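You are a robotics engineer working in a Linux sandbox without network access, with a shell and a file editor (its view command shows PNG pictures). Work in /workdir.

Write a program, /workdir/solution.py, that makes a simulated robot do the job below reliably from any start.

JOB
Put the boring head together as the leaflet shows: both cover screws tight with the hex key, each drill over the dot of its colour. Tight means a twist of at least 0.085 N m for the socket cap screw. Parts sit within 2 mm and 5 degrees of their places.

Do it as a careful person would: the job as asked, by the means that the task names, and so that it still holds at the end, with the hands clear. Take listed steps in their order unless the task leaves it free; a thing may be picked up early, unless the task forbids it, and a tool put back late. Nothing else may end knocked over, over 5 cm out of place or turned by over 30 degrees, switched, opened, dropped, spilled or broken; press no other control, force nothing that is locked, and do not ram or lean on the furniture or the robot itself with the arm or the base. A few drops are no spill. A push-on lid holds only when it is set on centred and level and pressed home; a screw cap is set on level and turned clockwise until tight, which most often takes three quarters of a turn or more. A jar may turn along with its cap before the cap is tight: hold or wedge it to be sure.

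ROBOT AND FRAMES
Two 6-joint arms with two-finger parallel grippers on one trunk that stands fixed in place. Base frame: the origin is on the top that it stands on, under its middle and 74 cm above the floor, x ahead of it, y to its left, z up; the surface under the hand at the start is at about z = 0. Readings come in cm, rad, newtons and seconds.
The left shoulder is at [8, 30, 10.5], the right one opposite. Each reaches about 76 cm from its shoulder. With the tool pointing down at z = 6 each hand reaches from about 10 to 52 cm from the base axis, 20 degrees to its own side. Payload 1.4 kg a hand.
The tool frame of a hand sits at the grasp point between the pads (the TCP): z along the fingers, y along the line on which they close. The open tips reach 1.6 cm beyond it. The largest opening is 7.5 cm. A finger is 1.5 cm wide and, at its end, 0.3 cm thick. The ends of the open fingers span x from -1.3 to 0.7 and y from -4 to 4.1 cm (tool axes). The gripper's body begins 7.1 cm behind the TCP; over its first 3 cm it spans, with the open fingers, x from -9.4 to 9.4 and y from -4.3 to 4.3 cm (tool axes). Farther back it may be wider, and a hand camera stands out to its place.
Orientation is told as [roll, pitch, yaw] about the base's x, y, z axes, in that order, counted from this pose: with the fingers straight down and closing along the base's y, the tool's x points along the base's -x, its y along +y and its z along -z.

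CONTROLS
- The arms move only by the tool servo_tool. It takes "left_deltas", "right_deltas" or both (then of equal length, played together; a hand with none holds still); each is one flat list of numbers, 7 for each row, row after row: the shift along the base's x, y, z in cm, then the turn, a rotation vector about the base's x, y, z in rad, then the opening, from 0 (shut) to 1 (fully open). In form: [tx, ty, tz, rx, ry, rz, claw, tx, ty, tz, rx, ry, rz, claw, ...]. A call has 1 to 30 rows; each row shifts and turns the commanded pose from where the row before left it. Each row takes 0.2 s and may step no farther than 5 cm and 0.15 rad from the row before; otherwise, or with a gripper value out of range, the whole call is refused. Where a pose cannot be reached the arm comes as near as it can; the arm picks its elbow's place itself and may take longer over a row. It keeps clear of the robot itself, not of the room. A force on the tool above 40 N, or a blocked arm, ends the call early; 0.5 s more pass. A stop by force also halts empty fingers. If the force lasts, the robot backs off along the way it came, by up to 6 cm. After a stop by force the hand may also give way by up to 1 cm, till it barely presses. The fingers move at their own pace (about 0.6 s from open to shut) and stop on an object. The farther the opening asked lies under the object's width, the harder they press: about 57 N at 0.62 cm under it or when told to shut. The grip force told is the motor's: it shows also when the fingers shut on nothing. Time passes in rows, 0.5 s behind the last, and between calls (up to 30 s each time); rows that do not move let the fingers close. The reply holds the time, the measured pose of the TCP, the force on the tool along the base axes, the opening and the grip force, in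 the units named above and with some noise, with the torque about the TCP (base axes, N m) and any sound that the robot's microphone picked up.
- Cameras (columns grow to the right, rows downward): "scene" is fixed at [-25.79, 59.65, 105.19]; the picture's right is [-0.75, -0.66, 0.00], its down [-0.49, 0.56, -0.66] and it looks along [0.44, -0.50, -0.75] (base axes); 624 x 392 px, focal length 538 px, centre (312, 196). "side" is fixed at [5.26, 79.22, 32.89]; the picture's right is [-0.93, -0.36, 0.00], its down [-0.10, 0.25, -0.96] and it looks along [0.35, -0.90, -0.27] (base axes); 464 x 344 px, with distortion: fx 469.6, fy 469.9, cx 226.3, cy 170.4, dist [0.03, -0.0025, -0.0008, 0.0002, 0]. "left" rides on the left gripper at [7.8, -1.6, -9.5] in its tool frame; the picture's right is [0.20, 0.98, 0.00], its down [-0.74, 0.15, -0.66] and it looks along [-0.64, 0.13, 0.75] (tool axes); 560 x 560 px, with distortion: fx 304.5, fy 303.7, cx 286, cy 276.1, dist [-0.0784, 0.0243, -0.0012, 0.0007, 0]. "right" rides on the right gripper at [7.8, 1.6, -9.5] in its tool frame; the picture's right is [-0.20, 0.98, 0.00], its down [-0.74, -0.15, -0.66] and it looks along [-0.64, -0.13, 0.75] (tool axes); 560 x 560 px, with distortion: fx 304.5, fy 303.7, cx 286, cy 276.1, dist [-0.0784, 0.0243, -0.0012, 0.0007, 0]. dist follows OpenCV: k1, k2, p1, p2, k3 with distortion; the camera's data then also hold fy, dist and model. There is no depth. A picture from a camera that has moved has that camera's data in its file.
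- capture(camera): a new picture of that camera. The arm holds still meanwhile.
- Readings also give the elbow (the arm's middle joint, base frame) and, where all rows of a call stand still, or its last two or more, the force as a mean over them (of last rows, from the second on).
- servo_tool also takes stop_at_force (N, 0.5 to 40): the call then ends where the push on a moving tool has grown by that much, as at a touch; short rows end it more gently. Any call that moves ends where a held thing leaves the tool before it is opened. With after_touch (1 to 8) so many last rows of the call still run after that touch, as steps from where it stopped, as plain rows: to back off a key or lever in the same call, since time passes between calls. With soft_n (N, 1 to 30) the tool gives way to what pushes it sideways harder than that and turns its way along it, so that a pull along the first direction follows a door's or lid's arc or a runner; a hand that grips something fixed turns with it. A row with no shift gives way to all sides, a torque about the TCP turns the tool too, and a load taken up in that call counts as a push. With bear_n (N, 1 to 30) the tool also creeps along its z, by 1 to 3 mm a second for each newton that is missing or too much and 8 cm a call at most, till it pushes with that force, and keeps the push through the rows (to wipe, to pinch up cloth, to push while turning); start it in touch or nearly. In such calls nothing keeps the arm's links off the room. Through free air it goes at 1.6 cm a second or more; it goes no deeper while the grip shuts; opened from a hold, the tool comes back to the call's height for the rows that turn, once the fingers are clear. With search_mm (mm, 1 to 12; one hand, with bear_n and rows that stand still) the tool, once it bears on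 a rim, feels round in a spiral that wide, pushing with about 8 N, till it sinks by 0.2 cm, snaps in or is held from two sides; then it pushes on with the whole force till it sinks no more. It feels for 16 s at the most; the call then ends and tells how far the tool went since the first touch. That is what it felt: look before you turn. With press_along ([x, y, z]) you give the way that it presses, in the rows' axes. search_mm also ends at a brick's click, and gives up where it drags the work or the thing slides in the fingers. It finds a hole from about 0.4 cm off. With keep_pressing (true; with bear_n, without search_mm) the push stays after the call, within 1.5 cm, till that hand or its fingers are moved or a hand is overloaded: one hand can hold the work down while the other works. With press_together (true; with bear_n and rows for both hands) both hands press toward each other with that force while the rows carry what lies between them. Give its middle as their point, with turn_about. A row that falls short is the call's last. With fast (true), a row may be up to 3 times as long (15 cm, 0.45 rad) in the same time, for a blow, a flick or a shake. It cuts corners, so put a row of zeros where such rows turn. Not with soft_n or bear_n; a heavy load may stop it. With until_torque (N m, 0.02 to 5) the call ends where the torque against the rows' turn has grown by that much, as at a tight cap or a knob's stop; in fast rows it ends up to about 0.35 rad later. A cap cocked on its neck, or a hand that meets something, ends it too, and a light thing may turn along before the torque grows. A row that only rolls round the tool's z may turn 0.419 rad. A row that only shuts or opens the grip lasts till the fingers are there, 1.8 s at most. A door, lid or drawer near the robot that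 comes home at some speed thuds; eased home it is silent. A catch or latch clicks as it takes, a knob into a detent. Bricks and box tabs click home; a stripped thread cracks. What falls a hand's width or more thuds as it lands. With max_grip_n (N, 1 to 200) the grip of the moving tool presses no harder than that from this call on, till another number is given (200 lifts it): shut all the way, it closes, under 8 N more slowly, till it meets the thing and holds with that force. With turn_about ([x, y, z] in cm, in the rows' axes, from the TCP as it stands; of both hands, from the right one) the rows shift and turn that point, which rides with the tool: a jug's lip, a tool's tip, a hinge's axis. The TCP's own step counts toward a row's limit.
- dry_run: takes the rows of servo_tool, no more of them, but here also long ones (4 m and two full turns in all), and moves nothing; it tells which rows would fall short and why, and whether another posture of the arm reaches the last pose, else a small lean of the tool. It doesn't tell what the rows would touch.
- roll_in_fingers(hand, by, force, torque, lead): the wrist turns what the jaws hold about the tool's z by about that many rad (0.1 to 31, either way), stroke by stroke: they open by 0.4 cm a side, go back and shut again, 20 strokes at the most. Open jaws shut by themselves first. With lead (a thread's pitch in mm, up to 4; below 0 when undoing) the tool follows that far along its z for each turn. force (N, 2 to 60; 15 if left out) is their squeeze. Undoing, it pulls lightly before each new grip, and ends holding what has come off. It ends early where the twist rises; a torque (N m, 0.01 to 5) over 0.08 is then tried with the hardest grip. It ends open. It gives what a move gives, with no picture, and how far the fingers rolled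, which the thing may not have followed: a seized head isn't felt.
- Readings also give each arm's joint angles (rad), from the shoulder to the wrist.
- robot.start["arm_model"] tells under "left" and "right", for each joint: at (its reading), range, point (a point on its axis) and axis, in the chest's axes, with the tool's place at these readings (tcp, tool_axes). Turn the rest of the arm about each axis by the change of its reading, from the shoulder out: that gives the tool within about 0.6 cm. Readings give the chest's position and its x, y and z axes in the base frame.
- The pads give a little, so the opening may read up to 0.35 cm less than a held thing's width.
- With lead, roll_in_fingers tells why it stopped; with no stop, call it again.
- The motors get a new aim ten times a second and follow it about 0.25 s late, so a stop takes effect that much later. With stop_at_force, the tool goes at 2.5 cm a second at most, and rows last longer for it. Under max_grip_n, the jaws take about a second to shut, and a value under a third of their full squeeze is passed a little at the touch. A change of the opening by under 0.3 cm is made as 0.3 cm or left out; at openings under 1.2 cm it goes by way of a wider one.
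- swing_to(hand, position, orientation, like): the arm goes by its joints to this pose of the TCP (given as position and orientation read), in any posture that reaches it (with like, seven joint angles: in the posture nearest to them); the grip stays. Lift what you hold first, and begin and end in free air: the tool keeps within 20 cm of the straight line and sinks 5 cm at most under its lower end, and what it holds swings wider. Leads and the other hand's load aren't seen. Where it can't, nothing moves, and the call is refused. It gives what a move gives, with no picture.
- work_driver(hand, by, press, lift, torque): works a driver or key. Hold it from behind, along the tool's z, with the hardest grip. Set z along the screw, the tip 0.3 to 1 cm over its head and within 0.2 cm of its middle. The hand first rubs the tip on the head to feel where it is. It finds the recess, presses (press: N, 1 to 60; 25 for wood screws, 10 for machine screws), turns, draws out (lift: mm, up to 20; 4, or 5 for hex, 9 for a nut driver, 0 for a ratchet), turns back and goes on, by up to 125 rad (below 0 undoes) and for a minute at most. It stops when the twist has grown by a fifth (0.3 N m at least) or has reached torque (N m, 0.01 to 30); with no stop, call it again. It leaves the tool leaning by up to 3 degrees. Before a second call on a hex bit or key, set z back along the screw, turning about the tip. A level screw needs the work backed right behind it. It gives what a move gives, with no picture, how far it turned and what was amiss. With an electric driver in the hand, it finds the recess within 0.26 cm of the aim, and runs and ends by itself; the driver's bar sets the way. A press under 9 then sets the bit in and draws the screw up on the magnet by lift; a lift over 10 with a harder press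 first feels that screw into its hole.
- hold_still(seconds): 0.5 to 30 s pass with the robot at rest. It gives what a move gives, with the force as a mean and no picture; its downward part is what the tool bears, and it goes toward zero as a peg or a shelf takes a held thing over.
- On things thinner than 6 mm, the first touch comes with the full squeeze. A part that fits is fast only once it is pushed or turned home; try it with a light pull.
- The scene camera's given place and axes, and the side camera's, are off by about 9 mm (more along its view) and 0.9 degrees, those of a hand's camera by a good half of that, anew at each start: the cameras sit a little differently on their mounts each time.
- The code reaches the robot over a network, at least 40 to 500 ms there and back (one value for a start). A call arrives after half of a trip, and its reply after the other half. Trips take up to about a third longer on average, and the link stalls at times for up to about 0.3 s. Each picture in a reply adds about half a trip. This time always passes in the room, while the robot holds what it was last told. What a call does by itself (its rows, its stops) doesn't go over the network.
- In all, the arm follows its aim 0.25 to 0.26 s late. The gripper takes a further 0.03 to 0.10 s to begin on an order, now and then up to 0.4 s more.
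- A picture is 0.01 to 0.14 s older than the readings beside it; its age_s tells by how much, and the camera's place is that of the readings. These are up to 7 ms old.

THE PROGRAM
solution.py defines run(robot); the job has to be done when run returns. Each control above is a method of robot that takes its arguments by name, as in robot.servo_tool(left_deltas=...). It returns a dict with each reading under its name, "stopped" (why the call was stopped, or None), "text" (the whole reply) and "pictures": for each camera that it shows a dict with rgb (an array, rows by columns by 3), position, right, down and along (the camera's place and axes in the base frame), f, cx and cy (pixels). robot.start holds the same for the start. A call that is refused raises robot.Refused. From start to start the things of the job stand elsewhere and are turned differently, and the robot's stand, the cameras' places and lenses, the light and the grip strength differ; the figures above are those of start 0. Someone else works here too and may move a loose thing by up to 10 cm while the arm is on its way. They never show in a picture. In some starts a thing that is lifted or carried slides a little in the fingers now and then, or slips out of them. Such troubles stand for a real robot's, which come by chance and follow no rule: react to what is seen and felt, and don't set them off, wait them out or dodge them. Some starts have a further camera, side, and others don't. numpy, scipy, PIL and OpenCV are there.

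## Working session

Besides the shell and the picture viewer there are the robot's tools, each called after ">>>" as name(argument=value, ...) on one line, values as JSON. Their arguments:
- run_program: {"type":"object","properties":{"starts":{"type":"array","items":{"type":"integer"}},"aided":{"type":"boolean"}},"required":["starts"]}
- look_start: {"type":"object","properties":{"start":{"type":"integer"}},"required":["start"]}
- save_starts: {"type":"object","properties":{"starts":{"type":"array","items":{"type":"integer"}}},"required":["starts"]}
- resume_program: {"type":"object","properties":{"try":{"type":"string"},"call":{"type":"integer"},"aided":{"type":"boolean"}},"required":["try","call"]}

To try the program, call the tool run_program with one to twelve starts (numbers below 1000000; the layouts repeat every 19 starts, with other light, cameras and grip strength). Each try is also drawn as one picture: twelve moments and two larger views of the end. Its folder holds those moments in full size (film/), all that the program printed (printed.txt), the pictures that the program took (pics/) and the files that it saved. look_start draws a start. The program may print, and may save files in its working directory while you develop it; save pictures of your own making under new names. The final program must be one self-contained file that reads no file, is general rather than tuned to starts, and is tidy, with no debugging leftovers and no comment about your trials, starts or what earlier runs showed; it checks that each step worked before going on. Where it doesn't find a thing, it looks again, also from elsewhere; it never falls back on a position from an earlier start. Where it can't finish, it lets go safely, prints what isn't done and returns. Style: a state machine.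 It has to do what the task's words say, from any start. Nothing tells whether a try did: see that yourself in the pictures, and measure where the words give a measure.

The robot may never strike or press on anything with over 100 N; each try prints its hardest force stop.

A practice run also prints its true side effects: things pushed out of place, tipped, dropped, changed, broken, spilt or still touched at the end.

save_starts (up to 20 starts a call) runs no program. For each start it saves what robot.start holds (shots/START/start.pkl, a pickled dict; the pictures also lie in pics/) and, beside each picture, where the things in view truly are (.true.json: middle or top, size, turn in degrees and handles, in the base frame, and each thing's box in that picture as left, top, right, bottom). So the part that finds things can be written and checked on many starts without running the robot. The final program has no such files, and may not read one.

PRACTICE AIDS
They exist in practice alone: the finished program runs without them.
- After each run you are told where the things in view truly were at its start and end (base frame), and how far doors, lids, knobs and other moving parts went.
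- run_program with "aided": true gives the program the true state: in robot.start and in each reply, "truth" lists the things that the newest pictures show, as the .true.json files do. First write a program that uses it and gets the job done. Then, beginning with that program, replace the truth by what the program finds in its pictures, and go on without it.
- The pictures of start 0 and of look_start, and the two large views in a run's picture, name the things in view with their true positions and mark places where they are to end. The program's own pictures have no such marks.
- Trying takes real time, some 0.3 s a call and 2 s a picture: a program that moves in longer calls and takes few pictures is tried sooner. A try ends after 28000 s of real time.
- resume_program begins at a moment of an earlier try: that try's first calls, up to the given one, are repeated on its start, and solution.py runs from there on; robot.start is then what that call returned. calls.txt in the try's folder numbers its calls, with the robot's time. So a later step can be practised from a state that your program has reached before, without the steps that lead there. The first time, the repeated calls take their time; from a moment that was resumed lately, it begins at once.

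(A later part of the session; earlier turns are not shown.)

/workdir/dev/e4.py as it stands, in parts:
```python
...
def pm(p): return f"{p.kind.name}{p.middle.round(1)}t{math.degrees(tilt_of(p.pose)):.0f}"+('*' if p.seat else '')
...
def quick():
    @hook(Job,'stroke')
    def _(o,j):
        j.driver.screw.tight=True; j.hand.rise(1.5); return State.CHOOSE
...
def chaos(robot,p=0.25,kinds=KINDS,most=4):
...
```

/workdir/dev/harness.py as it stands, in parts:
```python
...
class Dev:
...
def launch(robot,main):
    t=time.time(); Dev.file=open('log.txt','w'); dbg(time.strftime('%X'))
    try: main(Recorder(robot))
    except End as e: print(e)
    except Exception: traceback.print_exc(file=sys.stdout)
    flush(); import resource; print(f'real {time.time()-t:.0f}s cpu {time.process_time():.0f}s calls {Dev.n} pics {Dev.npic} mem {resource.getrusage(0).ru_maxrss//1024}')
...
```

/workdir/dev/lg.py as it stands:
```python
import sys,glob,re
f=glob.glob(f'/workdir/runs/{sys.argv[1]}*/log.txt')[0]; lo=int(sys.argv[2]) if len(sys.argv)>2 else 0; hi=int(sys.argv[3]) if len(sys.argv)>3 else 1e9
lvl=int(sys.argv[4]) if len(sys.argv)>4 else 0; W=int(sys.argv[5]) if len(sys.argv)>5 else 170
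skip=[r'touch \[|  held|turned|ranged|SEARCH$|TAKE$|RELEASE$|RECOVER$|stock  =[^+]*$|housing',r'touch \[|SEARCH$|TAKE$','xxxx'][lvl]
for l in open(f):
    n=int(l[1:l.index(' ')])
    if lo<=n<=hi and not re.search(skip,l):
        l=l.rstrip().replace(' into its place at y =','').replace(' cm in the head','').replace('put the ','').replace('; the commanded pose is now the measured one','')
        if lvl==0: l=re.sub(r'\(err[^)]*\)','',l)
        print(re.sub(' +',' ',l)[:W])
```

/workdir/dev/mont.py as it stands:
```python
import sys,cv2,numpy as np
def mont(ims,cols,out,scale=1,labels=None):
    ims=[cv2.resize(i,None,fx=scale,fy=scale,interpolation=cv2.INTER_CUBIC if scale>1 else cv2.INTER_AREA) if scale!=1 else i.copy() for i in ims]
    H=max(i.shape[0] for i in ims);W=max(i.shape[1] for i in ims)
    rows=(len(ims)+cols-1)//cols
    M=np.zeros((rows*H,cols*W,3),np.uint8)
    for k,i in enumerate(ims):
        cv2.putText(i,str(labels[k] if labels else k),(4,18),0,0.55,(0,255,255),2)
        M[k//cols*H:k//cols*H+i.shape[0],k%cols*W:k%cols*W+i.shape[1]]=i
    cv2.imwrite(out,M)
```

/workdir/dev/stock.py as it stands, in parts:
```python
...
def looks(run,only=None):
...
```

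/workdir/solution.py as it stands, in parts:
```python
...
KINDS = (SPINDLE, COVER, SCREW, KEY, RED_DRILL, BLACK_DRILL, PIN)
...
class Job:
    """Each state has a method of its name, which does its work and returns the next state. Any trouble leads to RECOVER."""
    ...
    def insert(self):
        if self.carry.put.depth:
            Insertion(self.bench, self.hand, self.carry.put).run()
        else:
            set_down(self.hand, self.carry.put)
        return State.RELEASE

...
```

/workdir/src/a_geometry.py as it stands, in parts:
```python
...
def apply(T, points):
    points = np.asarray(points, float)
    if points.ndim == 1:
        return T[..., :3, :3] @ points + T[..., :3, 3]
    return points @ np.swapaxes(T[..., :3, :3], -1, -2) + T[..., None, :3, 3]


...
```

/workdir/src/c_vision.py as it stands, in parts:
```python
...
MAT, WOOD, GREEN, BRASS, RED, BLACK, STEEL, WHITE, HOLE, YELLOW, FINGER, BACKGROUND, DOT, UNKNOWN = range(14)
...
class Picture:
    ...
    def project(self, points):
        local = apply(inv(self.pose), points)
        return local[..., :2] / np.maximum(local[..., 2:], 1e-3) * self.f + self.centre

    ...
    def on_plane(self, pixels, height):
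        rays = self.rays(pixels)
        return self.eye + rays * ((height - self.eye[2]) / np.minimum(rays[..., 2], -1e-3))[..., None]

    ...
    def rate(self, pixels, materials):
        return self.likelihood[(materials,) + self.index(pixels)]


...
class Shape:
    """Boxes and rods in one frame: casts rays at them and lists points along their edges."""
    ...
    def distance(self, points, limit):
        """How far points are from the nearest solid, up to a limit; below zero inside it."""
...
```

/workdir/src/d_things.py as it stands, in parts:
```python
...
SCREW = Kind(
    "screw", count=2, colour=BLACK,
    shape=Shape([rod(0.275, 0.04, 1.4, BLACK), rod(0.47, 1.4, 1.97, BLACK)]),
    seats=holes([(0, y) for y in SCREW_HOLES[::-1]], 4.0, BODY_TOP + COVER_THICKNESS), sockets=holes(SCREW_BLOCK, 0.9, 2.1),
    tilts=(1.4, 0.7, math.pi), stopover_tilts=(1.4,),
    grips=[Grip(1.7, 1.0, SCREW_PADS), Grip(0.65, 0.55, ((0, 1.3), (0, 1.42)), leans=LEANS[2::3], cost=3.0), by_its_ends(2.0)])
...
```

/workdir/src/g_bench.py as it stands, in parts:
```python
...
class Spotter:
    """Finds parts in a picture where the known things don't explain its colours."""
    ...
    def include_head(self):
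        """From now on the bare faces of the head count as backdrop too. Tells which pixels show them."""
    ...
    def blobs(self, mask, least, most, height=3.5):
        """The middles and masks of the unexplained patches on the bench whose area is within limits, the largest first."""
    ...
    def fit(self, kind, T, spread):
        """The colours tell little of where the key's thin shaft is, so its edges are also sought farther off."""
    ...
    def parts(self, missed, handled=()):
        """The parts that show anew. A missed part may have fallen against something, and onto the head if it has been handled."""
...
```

```bash
cd /workdir; cp solution.py old/solution_040.py; rm -rf old/src_040; cp -r src old/src_040; cat dev/core.py | head -20; cat > old/stub_chaos.py <<'E'
import sys; sys.path.insert(0,'/workdir/dev')
from e4 import *
def run(robot):
    Dev.limit=1800; quick(); chaos(robot,0.22,KINDS,4); launch(robot, lambda r: Job(r).run())
E
cp old/stub_chaos.py solution.py
```

```text
import glob,pickle,sys,os,time
for _f in sorted(glob.glob('/workdir/src/[a-y]_*.py')):
    exec(compile(open(_f).read(),_f,'exec'),globals())
np.set_printoptions(precision=2,suppress=True,linewidth=170)
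cv2.setNumThreads(1)
from mont import mont
ORIG={0:(37.5,-5),3:(32.5,5),18:(32.5,5),4:(32.5,-10),5:(37.5,0),7:(32.5,-5),9:(37.5,10),10:(32.5,10),13:(32.5,10),15:(32.5,10),16:(37.5,-5)}
def overlay(pic,fits,scale=1,crop=None):
    im=cv2.resize((255*(pic.rgb[:,:,::-1]/255)**0.75).astype(np.uint8),None,fx=scale,fy=scale,interpolation=cv2.INTER_CUBIC)
    for fit in fits:
        if not hasattr(fit,'marks'): mark(fit)
        for p,px,s in fit.marks:
            if p!=id(pic): continue
            for q,w in zip(px,s):
                c=tuple(np.rint((q+0.5)*scale-0.5).astype(int)); cv2.circle(im,c,0 if scale<3 else 1,(0,255,0) if w>0.4 else (0,0,255),-1)
    if crop is not None: x0,y0,x1,y1=[int(max(0,c)*scale) for c in crop]; im=im[y0:y1,x0:x1]
    return im
def mark(fit): fit.marks=[(id(m.picture),m.picture.project(apply(fit.pose,m.points)),m.found(fit.pose)) for m in fit.matches]
def ph(T):
    "place, tilt, heading"
```

>>> run_program(starts=[110,111,112,113,114,115,116,117], aided=true)

```text
start 110: the program ran to its end; ended at 1044 s after 751 calls; force stops 0; side effects: none; picture: runs/040_start110/film.png
truly, at the start (base frame, cm): geared spindle middle [44.3, 42.2, 3.5], turned -51.0 degrees; red dowel drill middle [34.5, -13.0, 4.1], turned -90.0 degrees; geared spindle middle [40.5, 29.7, 3.5], turned 82.0 degrees; black dowel drill middle [34.5, -17.4, 4.1], turned -90.0 degrees; geared spindle middle [44.8, 35.3, 3.5], turned 115.0 degrees; red dowel drill middle [29.5, -21.8, 4.1], turned -90.0 degrees; geared spindle middle [23.7, 19.3, 3.5], turned -98.0 degrees; black dowel drill middle [29.5, -13.0, 4.1], turned -90.0 degrees; geared spindle middle [20.7, 35.8, 3.5], turned 169.0 degrees; red dowel drill middle [34.5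, -21.8, 4.1], turned -90.0 degrees; geared spindle middle [17.7, 12.5, 3.5], turned 179.0 degrees; black dowel drill middle [29.5, -17.4, 4.1], turned -90.0 degrees; gear cover plate middle [43.3, 10.0, 2.2], turned -89.0 degrees; brass index pin middle [48.0, -6.0, 3.4], turned 148.0 degrees; socket cap screw middle [15.0, 7.6, 0.4], turned 163.0 degrees; socket cap screw middle [38.3, -4.5, 1.3], turned 95.0 degrees
truly, at the end (base frame, cm): geared spindle middle [32.5, 18.0, 4.7], turned -87.0 degrees; red dowel drill middle [32.5, 18.0, 8.2], turned -70.0 degrees; geared spindle middle [32.5, 8.4, 4.7], turned -55.0 degrees; black dowel drill middle [32.5, 8.4, 8.2], turned -58.0 degrees; geared spindle middle [32.5, 11.6, 4.7], turned 22.0 degrees; red dowel drill middle [32.5, 5.2, 8.2], turned -59.0 degrees; geared spindle middle [32.5, 5.2, 4.7], turned -175.0 degrees; black dowel drill middle [32.5, 14.8, 8.2], turned -56.0 degrees; geared spindle middle [32.5, 14.8, 4.7], turned -25.0 degrees; red dowel drill middle [32.5, 11.6, 8.2], turned -50.0 degrees; geared spindle middle [32.5, 2.0, 4.7], turned -147.0 degrees; black dowel drill middle [32.5, 2.1, 8.2], turned -64.0 degrees; gear cover plate middle [32.5, 10.0, 4.5], turned -90.0 degrees; brass index pin middle [32.5, -4.4, 4.8], turned -156.0 degrees; socket cap screw middle [32.5, -1.2, 5.0], turned 166.0 degrees; socket cap screw middle [32.5, 21.2, 5.0], turned 59.0 degrees
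Setback: the spindle slipped out of the left hand.
Setback: the spindle slipped out of the left hand.
Setback: the spindle slipped out of the left hand.
Setback: the spindle slipped out of the left hand.
Setback: the spindle slipped out of the left hand.
Setback: the spindle slipped out of the left hand.
Setback: the screw is not as it was.
The boring head is put together.
real 1850s cpu 136s calls 751 pics 171 mem 665

start 111: the program ran to its end; ended at 1138 s after 888 calls; force stops 0; side effects: none; picture: runs/040_start111/film.png
truly, at the start (base frame, cm): geared spindle middle [44.1, 24.9, 3.5], turned 92.0 degrees; red dowel drill middle [39.5, -28.0, 4.1], turned -90.0 degrees; geared spindle middle [51.5, 21.1, 3.5], turned 99.0 degrees; black dowel drill middle [39.5, -32.4, 4.1], turned -90.0 degrees; geared spindle middle [43.1, 13.2, 3.5], turned 145.0 degrees; red dowel drill middle [34.5, -36.8, 4.1], turned -90.0 degrees; geared spindle middle [24.5, 7.5, 3.5], turned 129.0 degrees; black dowel drill middle [34.5, -28.0, 4.1], turned -90.0 degrees; geared spindle middle [24.3, 17.5, 3.5], turned 97.0 degrees; red dowel drill middle [39.5, -36.8, 4.1], turned -90.0 degrees; geared spindle middle [35.9, 33.1, 3.5], turned 74.0 degrees; black dowel drill middle [34.5, -32.4, 4.1], turned -90.0 degrees; gear cover plate middle [48.3, -5.0, 2.2], turned -89.0 degrees; brass index pin middle [42.4, -36.2, 3.4], turned 25.0 degrees; socket cap screw middle [24.3, -2.7, 1.3], turned 128.0 degrees; socket cap screw middle [30.4, -26.4, 1.3], turned -124.0 degrees
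truly, at the end (base frame, cm): geared spindle middle [37.9, -3.4, 4.7], turned 76.0 degrees; red dowel drill middle [37.9, 2.9, 8.2], turned -45.0 degrees; geared spindle middle [37.9, -6.6, 4.7], turned 56.0 degrees; black dowel drill middle [37.9, -6.6, 8.2], turned -57.0 degrees; geared spindle middle [37.9, -13.0, 4.7], turned 111.0 degrees; red dowel drill middle [37.9, -9.8, 8.2], turned -44.0 degrees; geared spindle middle [37.9, 3.0, 4.7], turned -104.0 degrees; black dowel drill middle [37.9, -0.3, 8.2], turned -89.0 degrees; geared spindle middle [37.9, -9.8, 4.7], turned 38.0 degrees; red dowel drill middle [37.9, -3.5, 8.2], turned -32.0 degrees; geared spindle middle [37.9, -0.2, 4.7], turned -7.0 degrees; black dowel drill middle [37.9, -13.0, 8.2], turned -57.0 degrees; gear cover plate middle [37.9, -5.0, 4.5], turned -90.0 degrees; brass index pin middle [37.9, -19.4, 4.8], turned -12.0 degrees; socket cap screw middle [37.9, 6.2, 5.0], turned 153.0 degrees; yellow t-handle hex key middle [48.0, -32.1, 5.6], turned 90.0 degrees
Setback: the spindle slipped out of the right hand.
Setback: the spindle slipped out of the left hand.
Setback: the spindle slipped out of the left hand.
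Setback: the spindle slipped out of the right hand.
Setback: the screw is not as it was.
Setback: the screw is not as it was.
The boring head is put together.
real 2076s cpu 246s calls 888 pics 221 mem 696

start 112: the program ran to its end; ended at 1529 s after 1024 calls; force stops 0; side effects: none; picture: runs/040_start112/film.png
truly, at the start (base frame, cm): geared spindle middle [39.5, 36.0, 3.7], turned -90.0 degrees; red dowel drill middle [39.5, -18.0, 4.1], turned -90.0 degrees; geared spindle middle [49.3, 32.6, 3.5], turned -28.0 degrees; black dowel drill middle [39.5, -22.4, 4.1], turned -90.0 degrees; geared spindle middle [51.3, 27.0, 3.5], turned 108.0 degrees; red dowel drill middle [34.5, -26.8, 4.1], turned -90.0 degrees; geared spindle middle [31.3, 43.4, 3.5], turned -62.0 degrees; black dowel drill middle [34.5, -18.0, 4.1], turned -90.0 degrees; geared spindle middle [41.2, 42.0, 3.5], turned -131.0 degrees; red dowel drill middle [39.5, -26.8, 4.1], turned -90.0 degrees; geared spindle middle [22.7, 29.8, 3.5], turned -105.0 degrees; black dowel drill middle [34.5, -22.4, 4.1], turned -90.0 degrees; gear cover plate middle [48.3, 5.0, 2.2], turned -89.0 degrees; brass index pin middle [21.9, -19.2, 3.4], turned 44.0 degrees; yellow t-handle hex key middle [48.0, -22.0, 5.6], turned -90.0 degrees; boring head housing middle [37.5, 3.5, 2.5], turned -90.0 degrees
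truly, at the end (base frame, cm): geared spindle middle [37.8, 3.4, 4.7], turned 164.0 degrees; red dowel drill middle [37.9, 12.9, 8.2], turned -66.0 degrees; geared spindle middle [37.7, 0.2, 4.7], turned -121.0 degrees; black dowel drill middle [37.8, 3.4, 8.2], turned -49.0 degrees; geared spindle middle [37.7, -3.0, 4.7], turned 64.0 degrees; red dowel drill middle [37.7, 0.2, 8.2], turned -52.0 degrees; geared spindle middle [37.9, 9.7, 4.7], turned 175.0 degrees; black dowel drill middle [37.9, 9.7, 8.2], turned -59.0 degrees; geared spindle middle [37.8, 6.5, 4.7], turned 123.0 degrees; red dowel drill middle [37.8, 6.5, 8.2], turned -55.0 degrees; geared spindle middle [37.9, 13.0, 4.7], turned -160.0 degrees; black dowel drill middle [37.6, -3.0, 8.2], turned -53.0 degrees; gear cover plate middle [37.8, 4.9, 4.5], turned -91.0 degrees; brass index pin middle [37.6, -9.4, 4.8], turned -87.0 degrees; socket cap screw middle [37.9, 16.2, 5.0], turned 167.0 degrees; socket cap screw middle [37.6, -6.2, 5.0], turned 178.0 degrees
Setback: the spindle slipped out of the left hand.
Setback: the cover slipped out of the left hand.
Setback: the arm can't turn the key as it sits in the fingers.
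Setback: the key slipped out of the right hand.
Setback: the key slipped out of the right hand.
Setback: chaos: still held.
Setback: the key is not as it should be in the right hand.
The boring head is put together.
real 2751s cpu 316s calls 1024 pics 237 mem 688

start 113: the program ran to its end; ended at 1332 s after 909 calls; force stops 0; side effects: none; picture: runs/040_start113/film.png
truly, at the start (base frame, cm): geared spindle middle [43.1, 23.7, 3.5], turned 154.0 degrees; red dowel drill middle [34.5, -18.0, 4.1], turned -90.0 degrees; geared spindle middle [46.0, 33.0, 3.5], turned -29.0 degrees; black dowel drill middle [34.5, -22.4, 4.1], turned -90.0 degrees; geared spindle middle [40.2, 30.3, 3.5], turned 92.0 degrees; red dowel drill middle [29.5, -26.8, 4.1], turned -90.0 degrees; geared spindle middle [29.3, 44.2, 2.6], turned 18.0 degrees; black dowel drill middle [29.5, -18.0, 4.1], turned -90.0 degrees; geared spindle middle [20.1, 31.7, 3.5], turned -56.0 degrees; red dowel drill middle [34.5, -26.8, 4.1], turned -90.0 degrees; geared spindle middle [16.8, 12.2, 3.5], turned -112.0 degrees; black dowel drill middle [29.5, -22.4, 4.1], turned -90.0 degrees; gear cover plate middle [43.3, 5.0, 2.2], turned -89.0 degrees; brass index pin middle [20.1, 18.7, 3.4], turned 7.0 degrees; socket cap screw middle [25.3, 11.1, 1.3], turned -171.0 degrees; socket cap screw middle [21.8, 14.1, 1.3], turned 159.0 degrees
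truly, at the end (base frame, cm): geared spindle middle [32.7, 9.8, 4.7], turned -82.0 degrees; red dowel drill middle [32.7, 13.0, 8.2], turned -58.0 degrees; geared spindle middle [32.6, 3.4, 4.7], turned -129.0 degrees; black dowel drill middle [32.6, 3.4, 8.2], turned -64.0 degrees; geared spindle middle [32.7, 13.0, 4.7], turned 30.0 degrees; red dowel drill middle [32.6, 0.2, 8.2], turned -35.0 degrees; geared spindle middle [32.7, 6.6, 4.7], turned -117.0 degrees; black dowel drill middle [32.7, 9.8, 8.2], turned -61.0 degrees; geared spindle middle [32.6, 0.2, 4.7], turned -69.0 degrees; red dowel drill middle [32.7, 6.6, 8.2], turned -40.0 degrees; geared spindle middle [32.6, -3.0, 4.7], turned -126.0 degrees; black dowel drill middle [32.6, -3.0, 8.2], turned -59.0 degrees; gear cover plate middle [32.7, 5.0, 4.5], turned -91.0 degrees; brass index pin middle [32.5, -9.4, 4.8], turned 39.0 degrees; socket cap screw middle [32.8, 16.2, 5.0], turned -162.0 degrees; socket cap screw middle [32.6, -6.2, 5.0], turned 145.0 degrees
Setback: the spindle slipped out of the left hand.
Setback: the spindle slipped out of the left hand.
Setback: the spindle slipped out of the left hand.
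Setback: there is no way to grip the spindle.
Setback: the spindle slipped out of the left hand.
The boring head is put together.
real 2359s cpu 257s calls 909 pics 213 mem 666

start 114: the program ran to its end; ended at 1250 s after 854 calls; force stops 0; side effects: none; picture: runs/040_start114/film.png
truly, at the start (base frame, cm): geared spindle middle [51.9, 11.1, 3.5], turned -155.0 degrees; red dowel drill middle [39.5, -28.0, 4.1], turned -90.0 degrees; geared spindle middle [46.7, 23.7, 3.5], turned -168.0 degrees; black dowel drill middle [39.5, -32.4, 4.1], turned -90.0 degrees; geared spindle middle [47.9, 18.1, 3.5], turned -51.0 degrees; red dowel drill middle [34.5, -36.8, 4.1], turned -90.0 degrees; geared spindle middle [23.7, 18.8, 3.5], turned -110.0 degrees; black dowel drill middle [34.5, -28.0, 4.1], turned -90.0 degrees; geared spindle middle [30.9, 34.1, 2.6], turned 104.0 degrees; red dowel drill middle [39.5, -36.8, 4.1], turned -90.0 degrees; geared spindle middle [28.8, 4.0, 3.5], turned -7.0 degrees; black dowel drill middle [34.5, -32.4, 4.1], turned -90.0 degrees; gear cover plate middle [48.3, -5.0, 2.2], turned -89.0 degrees; brass index pin middle [51.3, -33.5, 3.4], turned 82.0 degrees; socket cap screw middle [21.0, 2.7, 0.9], turned -176.0 degrees; socket cap screw middle [28.1, -28.8, 1.3], turned -110.0 degrees
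truly, at the end (base frame, cm): geared spindle middle [37.5, -9.8, 4.7], turned 163.0 degrees; red dowel drill middle [37.5, 3.0, 8.2], turned -46.0 degrees; geared spindle middle [37.5, -0.2, 4.7], turned 130.0 degrees; black dowel drill middle [37.5, -6.6, 8.2], turned -46.0 degrees; geared spindle middle [37.5, -6.6, 4.7], turned -111.0 degrees; red dowel drill middle [37.5, -9.8, 8.2], turned -39.0 degrees; geared spindle middle [37.5, -3.4, 4.7], turned 177.0 degrees; black dowel drill middle [37.5, -0.2, 8.2], turned -49.0 degrees; geared spindle middle [37.5, 3.0, 4.7], turned 11.0 degrees; red dowel drill middle [37.5, -3.4, 8.2], turned -35.0 degrees; geared spindle middle [37.5, -13.0, 4.7], turned -29.0 degrees; black dowel drill middle [37.5, -13.0, 8.2], turned -53.0 degrees; gear cover plate middle [37.5, -5.0, 4.5], turned -90.0 degrees; brass index pin middle [37.5, -19.4, 4.8], turned 106.0 degrees; socket cap screw middle [37.5, -16.2, 5.0], turned -169.0 degrees; socket cap screw middle [37.5, 6.2, 5.0], turned 176.0 degrees
Setback: the cover slipped out of the right hand.
Setback: the cover is not as it was.
Setback: the key slipped out of the right hand.
Setback: the key is not as it was.
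Setback: the key slipped out of the right hand.
Setback: the key slipped out of the left hand.
The boring head is put together.
real 2146s cpu 220s calls 854 pics 200 mem 359

start 115: the program ran to its end; ended at 1276 s after 911 calls; force stops 0; side effects: none; picture: runs/040_start115/film.png
truly, at the start (base frame, cm): geared spindle middle [49.2, 26.2, 3.5], turned 23.0 degrees; red dowel drill middle [39.5, -18.0, 4.1], turned -90.0 degrees; geared spindle middle [49.0, 34.8, 3.5], turned -94.0 degrees; black dowel drill middle [39.5, -22.4, 4.1], turned -90.0 degrees; geared spindle middle [43.6, 32.2, 3.5], turned 45.0 degrees; red dowel drill middle [34.5, -26.8, 4.1], turned -90.0 degrees; geared spindle middle [25.4, 25.1, 3.5], turned -30.0 degrees; black dowel drill middle [34.5, -18.0, 4.1], turned -90.0 degrees; geared spindle middle [41.2, 40.4, 3.5], turned -74.0 degrees; red dowel drill middle [39.5, -26.8, 4.1], turned -90.0 degrees; geared spindle middle [21.7, 1.5, 3.5], turned 57.0 degrees; black dowel drill middle [34.5, -22.4, 4.1], turned -90.0 degrees; gear cover plate middle [48.3, 5.0, 2.2], turned -89.0 degrees; brass index pin middle [51.0, -18.6, 3.4], turned -84.0 degrees; socket cap screw middle [24.1, 33.0, 1.3], turned 137.0 degrees; socket cap screw middle [32.9, -12.8, 1.3], turned 125.0 degrees
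truly, at the end (base frame, cm): geared spindle middle [37.5, 3.4, 4.7], turned -48.0 degrees; red dowel drill middle [37.5, 13.0, 8.2], turned -48.0 degrees; geared spindle middle [37.6, 9.8, 4.7], turned 172.0 degrees; black dowel drill middle [37.5, 3.4, 8.2], turned -58.0 degrees; geared spindle middle [37.6, 6.6, 4.7], turned -52.0 degrees; red dowel drill middle [37.6, 0.2, 8.2], turned -68.0 degrees; geared spindle middle [37.5, 0.2, 4.7], turned -128.0 degrees; black dowel drill middle [37.6, 9.8, 8.2], turned -54.0 degrees; geared spindle middle [37.5, 13.0, 4.7], turned -172.0 degrees; red dowel drill middle [37.6, 6.6, 8.2], turned -52.0 degrees; geared spindle middle [37.5, -3.0, 4.7], turned 18.0 degrees; black dowel drill middle [37.5, -3.0, 8.2], turned -59.0 degrees; gear cover plate middle [37.5, 5.0, 4.5], turned -90.0 degrees; brass index pin middle [37.5, -9.4, 4.8], turned -33.0 degrees; socket cap screw middle [37.5, -6.2, 5.0], turned 163.0 degrees; socket cap screw middle [37.6, 16.2, 5.0], turned -26.0 degrees
Setback: the spindle slipped out of the left hand.
Setback: the spindle slipped out of the left hand.
Setback: the screw is not as it was.
Setback: the screw slipped out of the left hand.
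Setback: the screw slipped out of the left hand.
Setback: the screw is not as it should be in the left hand.
Setback: the screw has slid in the fingers.
Setback: the index pin slipped out of the right hand.
Setback: the index pin is not as it was.
Setback: the key slipped out of the right hand.
The boring head is put together.
real 2301s cpu 222s calls 911 pics 210 mem 624

start 116: the program ran to its end; ended at 1217 s after 746 calls; force stops 0; side effects: none; picture: runs/040_start116/film.png
truly, at the start (base frame, cm): geared spindle middle [45.8, 36.6, 3.5], turned -171.0 degrees; red dowel drill middle [39.5, -18.0, 4.1], turned -90.0 degrees; geared spindle middle [46.4, 20.8, 3.5], turned 102.0 degrees; black dowel drill middle [39.5, -22.4, 4.1], turned -90.0 degrees; geared spindle middle [52.2, 29.6, 3.5], turned 167.0 degrees; red dowel drill middle [34.5, -26.8, 4.1], turned -90.0 degrees; geared spindle middle [38.9, 41.6, 3.5], turned 27.0 degrees; black dowel drill middle [34.5, -18.0, 4.1], turned -90.0 degrees; geared spindle middle [22.1, 2.7, 3.5], turned -29.0 degrees; red dowel drill middle [39.5, -26.8, 4.1], turned -90.0 degrees; geared spindle middle [26.3, 16.2, 3.5], turned -18.0 degrees; black dowel drill middle [34.5, -22.4, 4.1], turned -90.0 degrees; gear cover plate middle [48.3, 5.0, 2.2], turned -89.0 degrees; brass index pin middle [26.4, 20.4, 3.4], turned -5.0 degrees; socket cap screw middle [49.3, -16.3, 1.3], turned -6.0 degrees; yellow t-handle hex key middle [48.0, -22.0, 5.6], turned -90.0 degrees
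truly, at the end (base frame, cm): geared spindle middle [37.5, 9.8, 4.7], turned 85.0 degrees; red dowel drill middle [39.5, -18.0, 4.1], turned -90.0 degrees; geared spindle middle [37.5, 3.4, 4.7], turned 31.0 degrees; black dowel drill middle [39.5, -22.4, 4.1], turned -90.0 degrees; geared spindle middle [37.5, 6.6, 4.7], turned 165.0 degrees; red dowel drill middle [34.5, -26.8, 4.1], turned -90.0 degrees; geared spindle middle [37.5, 13.0, 4.7], turned -85.0 degrees; black dowel drill middle [34.5, -18.0, 4.1], turned -90.0 degrees; geared spindle middle [37.5, -3.0, 4.7], turned -56.0 degrees; red dowel drill middle [39.5, -26.8, 4.1], turned -90.0 degrees; geared spindle middle [37.5, 0.2, 4.7], turned -57.0 degrees; black dowel drill middle [34.5, -22.4, 4.1], turned -90.0 degrees; gear cover plate middle [37.5, 5.0, 4.5], turned -90.0 degrees; brass index pin middle [26.4, 20.4, 3.4], turned -5.0 degrees
Setback: the spindle slipped out of the left hand.
Setback: the screw slipped out of the right hand.
Setback: the screw is not as it was.
Setback: the screw is not as it was.
Setback: the screw slipped out of the left hand.
Setback: the screw slipped out of the left hand.
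Not done: put the screw into its place at y = 11.2 cm in the head.
Not done: tighten the screw at y = -11.2 cm in the head.
Not done: tighten the screw at y = 11.2 cm in the head.
Not done: put the red drill into its place at y = 8.0 cm in the head.
Not done: put the black drill into its place at y = 4.8 cm in the head.
Not done: put the red drill into its place at y = 1.6 cm in the head.
Not done: put the black drill into its place at y = -1.6 cm in the head.
Not done: put the red drill into its place at y = -4.8 cm in the head.
Not done: put the black drill into its place at y = -8.0 cm in the head.
Not done: put the index pin into its place at y = -14.4 cm in the head.
real 1899s cpu 216s calls 746 pics 190 mem 686

start 117: the program ran to its end; ended at 939 s after 773 calls; force stops 0; side effects: none; picture: runs/040_start117/film.png
truly, at the start (base frame, cm): geared spindle middle [40.6, 22.2, 3.5], turned -77.0 degrees; red dowel drill middle [34.5, -18.0, 4.1], turned -90.0 degrees; geared spindle middle [44.8, 36.0, 3.5], turned -28.0 degrees; black dowel drill middle [34.5, -22.4, 4.1], turned -90.0 degrees; geared spindle middle [39.9, 29.7, 3.5], turned -78.0 degrees; red dowel drill middle [29.5, -26.8, 4.1], turned -90.0 degrees; geared spindle middle [21.6, 14.2, 3.5], turned 78.0 degrees; black dowel drill middle [29.5, -18.0, 4.1], turned -90.0 degrees; geared spindle middle [18.2, 21.3, 3.5], turned 65.0 degrees; red dowel drill middle [34.5, -26.8, 4.1], turned -90.0 degrees; geared spindle middle [16.6, 32.3, 3.5], turned 171.0 degrees; black dowel drill middle [29.5, -22.4, 4.1], turned -90.0 degrees; gear cover plate middle [43.3, 5.0, 2.2], turned -89.0 degrees; brass index pin middle [17.6, 13.8, 3.4], turned 12.0 degrees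; socket cap screw middle [18.6, 1.0, 1.3], turned -141.0 degrees; socket cap screw middle [19.7, 3.8, 1.3], turned 54.0 degrees
truly, at the end (base frame, cm): geared spindle middle [32.8, 0.2, 4.7], turned -147.0 degrees; red dowel drill middle [32.8, 13.0, 8.2], turned -57.0 degrees; geared spindle middle [32.8, 9.8, 4.7], turned -124.0 degrees; black dowel drill middle [32.8, 3.4, 8.2], turned -61.0 degrees; geared spindle middle [32.8, 3.4, 4.7], turned -62.0 degrees; red dowel drill middle [32.7, 0.2, 8.2], turned -29.0 degrees; geared spindle middle [32.7, -3.0, 4.7], turned 53.0 degrees; black dowel drill middle [32.8, 9.8, 8.2], turned -59.0 degrees; geared spindle middle [32.8, 13.0, 4.7], turned -22.0 degrees; red dowel drill middle [32.8, 6.6, 8.2], turned -43.0 degrees; geared spindle middle [32.8, 6.6, 4.7], turned -175.0 degrees; black dowel drill middle [32.7, -3.0, 8.2], turned -71.0 degrees; gear cover plate middle [32.8, 5.0, 4.5], turned -90.0 degrees; brass index pin middle [32.7, -9.4, 4.8], turned -27.0 degrees; socket cap screw middle [32.7, -6.2, 5.1], turned -119.0 degrees; socket cap screw middle [32.9, 16.2, 5.0], turned -178.0 degrees
Setback: the spindle is not as it was.
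Setback: the spindle slipped out of the left hand.
Setback: the left hand finds no clear way.
Setback: the spindle slipped out of the left hand.
Setback: the screw slipped out of the right hand.
The boring head is put together.
real 1789s cpu 200s calls 773 pics 179 mem 671
```

```bash
cd /workdir/dev; cp ../old/solution_040.py ../solution.py; python lg.py 040_start116 250 10000 0 190 | tail -50; cat lm.py
```

```text
#264 p63 366s PLAN spindle 8.0 | spindle[ 1.4 36.6 3.5]t1 l g3.9 lean0 c0.1 @[0.00 8.00 2.08] t0.0 h0
#287 p69 396s PLAN cover 0.0 | cover[10.8 -0.1 2.1]t0 l g0.45 lean-22 c0.5 @[0.00 0.00 4.10] t0.0 h0
#314 p75 428s PLAN screw -11.2 | screw[ 11.7 -21.2 1.3]t80 r g1.7 lean38 c4.2 @[0.00 -11.20 4.00] t0.0 h0
#326 p78 460s CHAOS screw [11.17 -19.23 11.57] t79.5 h139
#328 p78 462s TROUBLE bring the screw slipped out of the right hand
#331 p79 465s stock +screw[ 12.2 -22.7 1.8]t40
#331 p79 465s PLAN screw -11.2 | screw[ 12.2 -22.7 1.8]t40 r g1.7 lean-22 c1.9 @[0.00 -11.20 4.00] t0.0 h0
#335 p80 475s stock +screw[ 13.3 -23.4 1.3]t80 -screw[ 12.2 -22.7 1.8]t40
#335 p80 475s TROUBLE take the screw is not as it was
#340 p81 481s PLAN screw -11.2 | screw[-13.3 24.3 1.3]t80 l g1.7 lean38 c5.1 @[0.00 -11.20 4.00] t0.0 h0
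#344 p82 497s stock +screw[-12.9 31. 1.3]t80 -screw[-13.3 24.3 1.3]t80
#344 p82 497s TROUBLE take the screw is not as it was
#346 p83 499s PLAN screw -11.2 | screw[-12.9 31. 1.3]t80 l g1.7 lean-60 c4.0 @[0.00 -11.20 4.00] t0.0 h0
#357 p86 521s CHAOS screw [1.27 20.96 5.68] t38.6 h56
#359 p86 523s TROUBLE bring the screw slipped out of the left hand
#362 p87 526s stock +screw[ 5.6 25. 1.3]t80
#362 p87 526s PLAN screw -11.2 | screw[ 5.6 25. 1.3]t80 l g1.7 lean-67 c6.9 @[0.00 -11.20 4.00] t0.0 h0
#373 p90 546s CHAOS screw [-0.10 -11.14 9.23] t0.6 h-45
#375 p90 548s TROUBLE bring the screw slipped out of the left hand
#396 p97 581s PLAN screw -11.2 | key[ 10.5 -27. 5.5]t0 r g8.2 lean-11 c0.9 @[-10.00 1.00 1.20] t0.0 h0
#421 p103 625s look right no kit fit s0.76 n1120
#427 p104 632s look right no kit fit s0.76 n1172
#463 p112 693s PLAN screw -11.2 | screw[ 13.3 -23.4 1.3]t80 r g1.7 lean60 c2.5 @[-12.28 -19.09 1.16] t80.2 h135 > r g1.7 lean-60 c3.5 @[0.00 -11.20 4.00] t0.0 h0
#495 p121 751s PLAN screw -11.2 | screw[-12.9 -18.7 1.3]t80 r g1.7 lean-60 c4.5 @[0.00 -11.20 4.00] t0.0 h0
#672 p172 1105s GIVE_UP
#693 p179 1141s PLAN key back into its block | key[-9.9 0. 5.6]t14 r g8.2 lean-11 c1.0 @[10.50 -27.00 1.10] t0.0 h0
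#718 p185 1175s look right no kit fit s0.69 n202
#725 p186 1182s look right no kit fit s0.69 n208
#736 p187 1196s INSPECT
#739 p188 1204s INSPECT
#742 p189 1208s INSPECT
#745 p190 1212s FINISH
from stock import *
ims=[]
for p,d in looks(sys.argv[1],list(map(int,sys.argv[2:]))):
        im=cv2.resize(p.rgb.astype(np.uint8)[20:440,20:600,::-1],None,fx=0.66,fy=0.66,interpolation=cv2.INTER_AREA).copy()
        cv2.putText(im,f'{d["npic"]}',(5,20),0,0.6,(0,0,255),2); ims.append(im)
ims+=[ims[0]*0]*(-len(ims)%4)
cv2.imwrite('../v/m.png',np.vstack([np.hstack(ims[i:i+4]) for i in range(0,len(ims),4)]))
```

View /workdir/runs/040_start116/film.png

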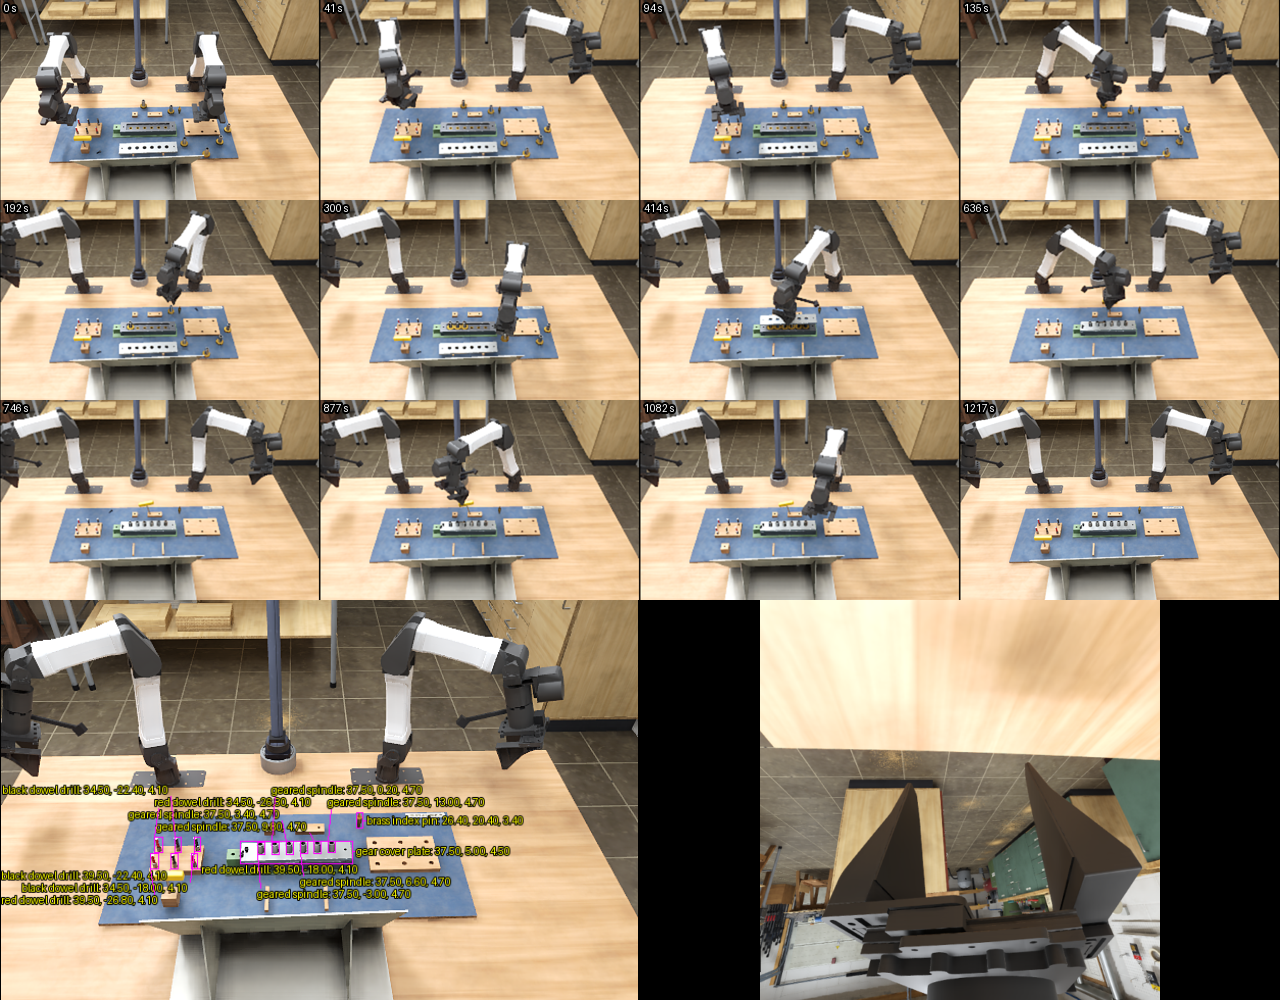

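```bash
cd /workdir/dev; python lm.py 040_start116 91 92 93 94 95 96 97 125 126 127 128 129; python lg.py 040_start116 373 400 2 190; python lg.py 040_start116 495 540 1 190
```

```text
#373 p90 546s CHAOS screw [-0.10 -11.14 9.23] t0.6 h-45
#375 p90 548s TROUBLE bring the screw slipped out of the left hand
#375 p90 548s RECOVER
#378 p91 551s SEARCH
#381 p92 556s SEARCH
#384 p93 561s SEARCH
#387 p94 566s SEARCH
#390 p95 571s SEARCH
#393 p96 576s SEARCH
#396 p97 581s PLAN screw -11.2 | key[ 10.5 -27. 5.5]t0 r g8.2 lean-11 c0.9 @[-10.00 1.00 1.20] t0.0 h0
#396 p97 581s TAKE
#495 p121 751s PLAN screw -11.2 | screw[-12.9 -18.7 1.3]t80 r g1.7 lean-60 c4.5 @[0.00 -11.20 4.00] t0.0 h0
#508 p124 782s held True firm s0.82 n32 slid s0.81 [ 0.02 -0. 0.02] [ 0. -0.1 -0. ] [-11.99 -19.12 4.50] t80.3 h136 (err [ 0.02 -0.04 0.06] true t80)
#510 p125 788s held True firm s0.77 n32 slid s0.79 [ 0. -0. 0.01] [ 0. -0.1 -0. ] [-0.15 -11.15 7.67] t0.6 h56 (err [ 0.06 -0.04 -0.04] true t1)
#512 p126 790s held True firm s0.73 n32 slid s0.74 [-0.01 0. 0.01] [-0. -0.1 0. ] [-0.07 -11.26 5.35] t0.3 h153 (err [ 0.03 -0.05 0.04] true t1)
#517 p126 796s RELEASE
#520 p127 798s stock =screw[ -0. -11.2 5. ]t1*(err [-0.01 -0.02 0.04] true t0)
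```

View /workdir/v/m.png

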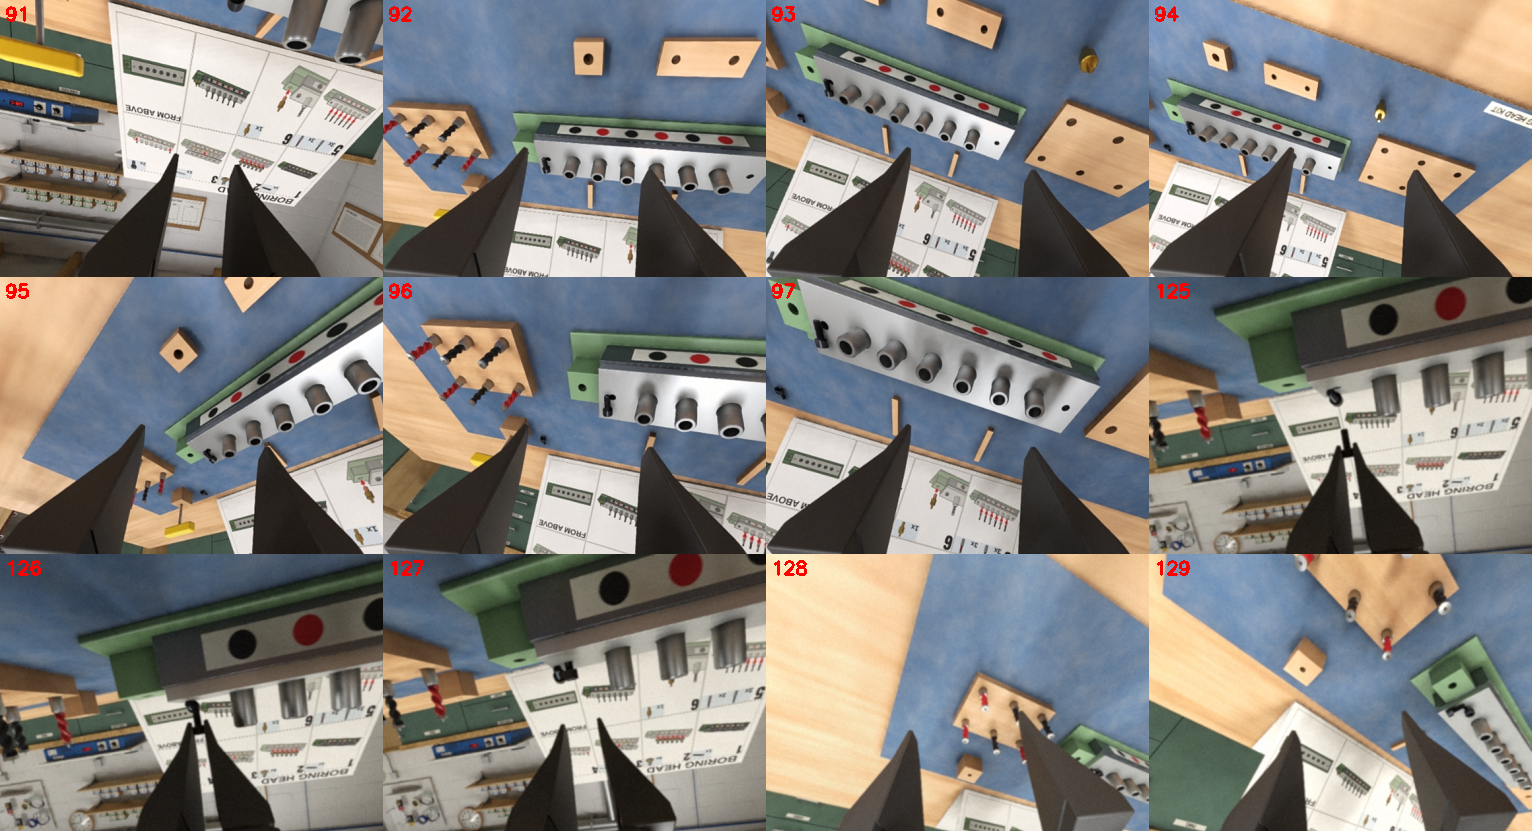

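```bash
cd /workdir/dev; cat headfind.py; cat stock.py; sed -n 20,80p core.py
```

```text
from stock import *
step=int(sys.argv[1]); ALL=[k for k in KINDS if k is not COVER]
for run in sys.argv[2:]:
    out=[];n=0;t=0
    for p,d in looks(run,range(3,400,step)):
        if not p.trusted or d['held']: continue
        sp=Spotter(p,d['H'],d['fixtures'],[s for o in d['parts'] for s in o.solids]); sp.parts([])
        t0=time.time(); F=[q for q in sp.coloured(ALL,ALL,0.6,sp.include_head()) if q]; t+=time.time()-t0; n+=1
        out+=[f"p{d['npic']} {pm(q)} d{q.seen_from:.0f}" for q in F]
    print(run,n,f'{t/n:.1f}s',' | '.join(out),flush=True)
from e4 import *
Dev.draw=False; Dev.verbose=0
KN={k.name:k for k in KINDS}
def unpack(l,H): return [Part(KN[n],T,seat=None if i is None else H.seats[KN[n]][i],tight=t) for n,T,i,t in l]
def looks(run,only=None):
    f=open((glob.glob(f'/workdir/runs/{run}*/looks.pkl')+glob.glob(f'/workdir/v/{run}*/looks.pkl'))[0],'rb'); L={}
    while True:
        try: d=pickle.load(f); L[d['n']]=d
        except EOFError: break
    first=min(L)
    for i,(name,kw,r) in enumerate(records(run)):
        if i>max(L): return
        if i in L and name=='capture' and (only is None or L[i]['npic'] in only):
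            d=L[i]; p=Picture(r['pictures'][d['hand']],d['tint']); p.pose=d['mount']; hide_behind_gripper(p,d['width']); p.pose=d['pose']; p.trusted=d['trusted']
            H=Housing(); H.pose=d.get('housing',np.eye(4)); d['H']=H; d['around']=d['fixtures']; d['parts']=unpack(d['parts'],H); d['truth']=unpack(d['truth'],H); d['fixtures']=BOARD.solids+H.solids+d['fixtures']
            if d['held']: d['fixtures']=d['fixtures']+KN[d['held'][0]].shape.placed(d['held'][1])
            yield p,d
if __name__=='__main__':
  rows=[]; rnd=np.random.default_rng(0)
  for run in sys.argv[2:]:
    for p,d in looks(run):
        if d['held'] or not p.trusted: continue
        for q in d['parts']:
            if q.kind is COVER and q.seat: continue
            real=any(t.kind is q.kind and norm(t.middle-q.middle)<1.0 for t in d['truth']) or q.kind is KEY
            oth=d['fixtures']+[s for o in d['parts'] if o is not q for s in o.solids]
            dist=norm(q.middle-p.eye)
            if dist>45: continue
            f=fit_resting(q.kind,q.pose,0.4,d['H'],p,oth,(4,2,1))
            if f.count>=10: rows.append((q.kind.name,'seat' if q.seat else 'real' if real else 'false',f.count,f.support,dist,run,d['npic']))
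            if not q.seat and real and f.count>=10:
                a=rnd.uniform(0,6.28); f=fit_resting(q.kind,shift(4*math.cos(a),4*math.sin(a))@q.pose,0.4,d['H'],p,oth,(4,2,1))
                if f.count>=10: rows.append((q.kind.name,'null',f.count,f.support,dist,run,d['npic']))
  pickle.dump(rows,open(sys.argv[1],'wb'))
    "place, tilt, heading"
    return f"[{T[0,3]:.2f} {T[1,3]:.2f} {T[2,3]:.2f}] t{math.degrees(angle(T[:3,2],UP)):.1f} h{math.degrees(math.atan2(T[1,2],T[0,2])):.0f}"
def dd(A,B):
    d=difference(A,B); return f"{d[:3]} {np.degrees(d[3:]).round(1)}"
```

```bash
cd /workdir/dev; cat > /tmp/a.py <<'E'
from stock import *
run=sys.argv[1]; ims=[]
for p,d in looks(run,list(map(int,sys.argv[2:]))):
    sp=Spotter(p,d['H'],d['fixtures'],[s for o in d['parts'] for s in o.solids]); sp.parts([])
    region=sp.include_head()
    print(d['npic'],p.trusted,[pm(t) for t in d['truth'] if t.kind is SCREW])
    mask=(sp.evidence[BLACK]>0.6)&(p.likelihood[BLACK]>0.15)
    for pixel,patch in sp.blobs(mask,0.25,30):
        print(' blob',pixel,patch.sum(),p.on_plane(pixel,5.3),f'{sp.free[patch].mean():.2f} {region[patch].mean():.2f}')
        for g in (sp.resting,sp.propped):
            R=sorted([sp.rate(SCREW,T,0.5) for T in g(SCREW,pixel)],key=lambda r:-r[0])[:3]
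            for s,T in R:
                if s>0:
                    f=sp.fit(SCREW,T,0.25); print('   ',g.__name__,f'{s:.0f}',ph(T),'->',ph(f.pose),f's{f.support:.2f} n{f.count} st{f.strain:.1f} room{Shape(sp.known).distance(apply(f.pose,SCREW.shape.skin),1).min():.2f}')
    c=p.project(np.array([0.7,-11.2*float(os.environ.get("S",1)),5.2])).astype(int); sl=np.s_[max(c[1]-50,0):c[1]+50,max(c[0]-50,0):c[0]+50]
    a=p.rgb[...,::-1].astype(np.uint8); b=np.dstack([mask*255,sp.free*120,mask*sp.free*255]).astype(np.uint8)
    ims.append(np.vstack([cv2.resize(x[sl],(400,400),interpolation=cv2.INTER_NEAREST) for x in (a,b)]))
cv2.imwrite('../v/m.png',np.hstack(ims))
E
PYTHONPATH=$PYTHONPATH:. python /tmp/a.py 040_start116 92 93 96 97
```

```text
92 True ['screw[ 13.4 -23.4   1.3]t80', 'screw[  0.7 -11.5   5.3]t80']
 blob [267.07 273.33] 73 [  1.13 -11.49   5.3 ] 1.00 1.00
 blob [461.93 310.41] 27 [3.17 4.54 5.3 ] 1.00 1.00
93 True ['screw[ 13.4 -23.4   1.3]t80', 'screw[  0.7 -11.5   5.3]t80']
 blob [115.32 154.52] 90 [  0.88 -11.4    5.3 ] 1.00 1.00
96 True ['screw[ 13.4 -23.4   1.3]t80', 'screw[  0.7 -11.5   5.3]t80']
 blob [360.58 215.99] 137 [  0.87 -11.48   5.3 ] 1.00 1.00
97 True ['screw[ 13.4 -23.4   1.3]t80', 'screw[  0.7 -11.5   5.3]t80']
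 blob [102.48 106.3 ] 236 [  0.71 -11.44   5.3 ] 1.00 1.00
```

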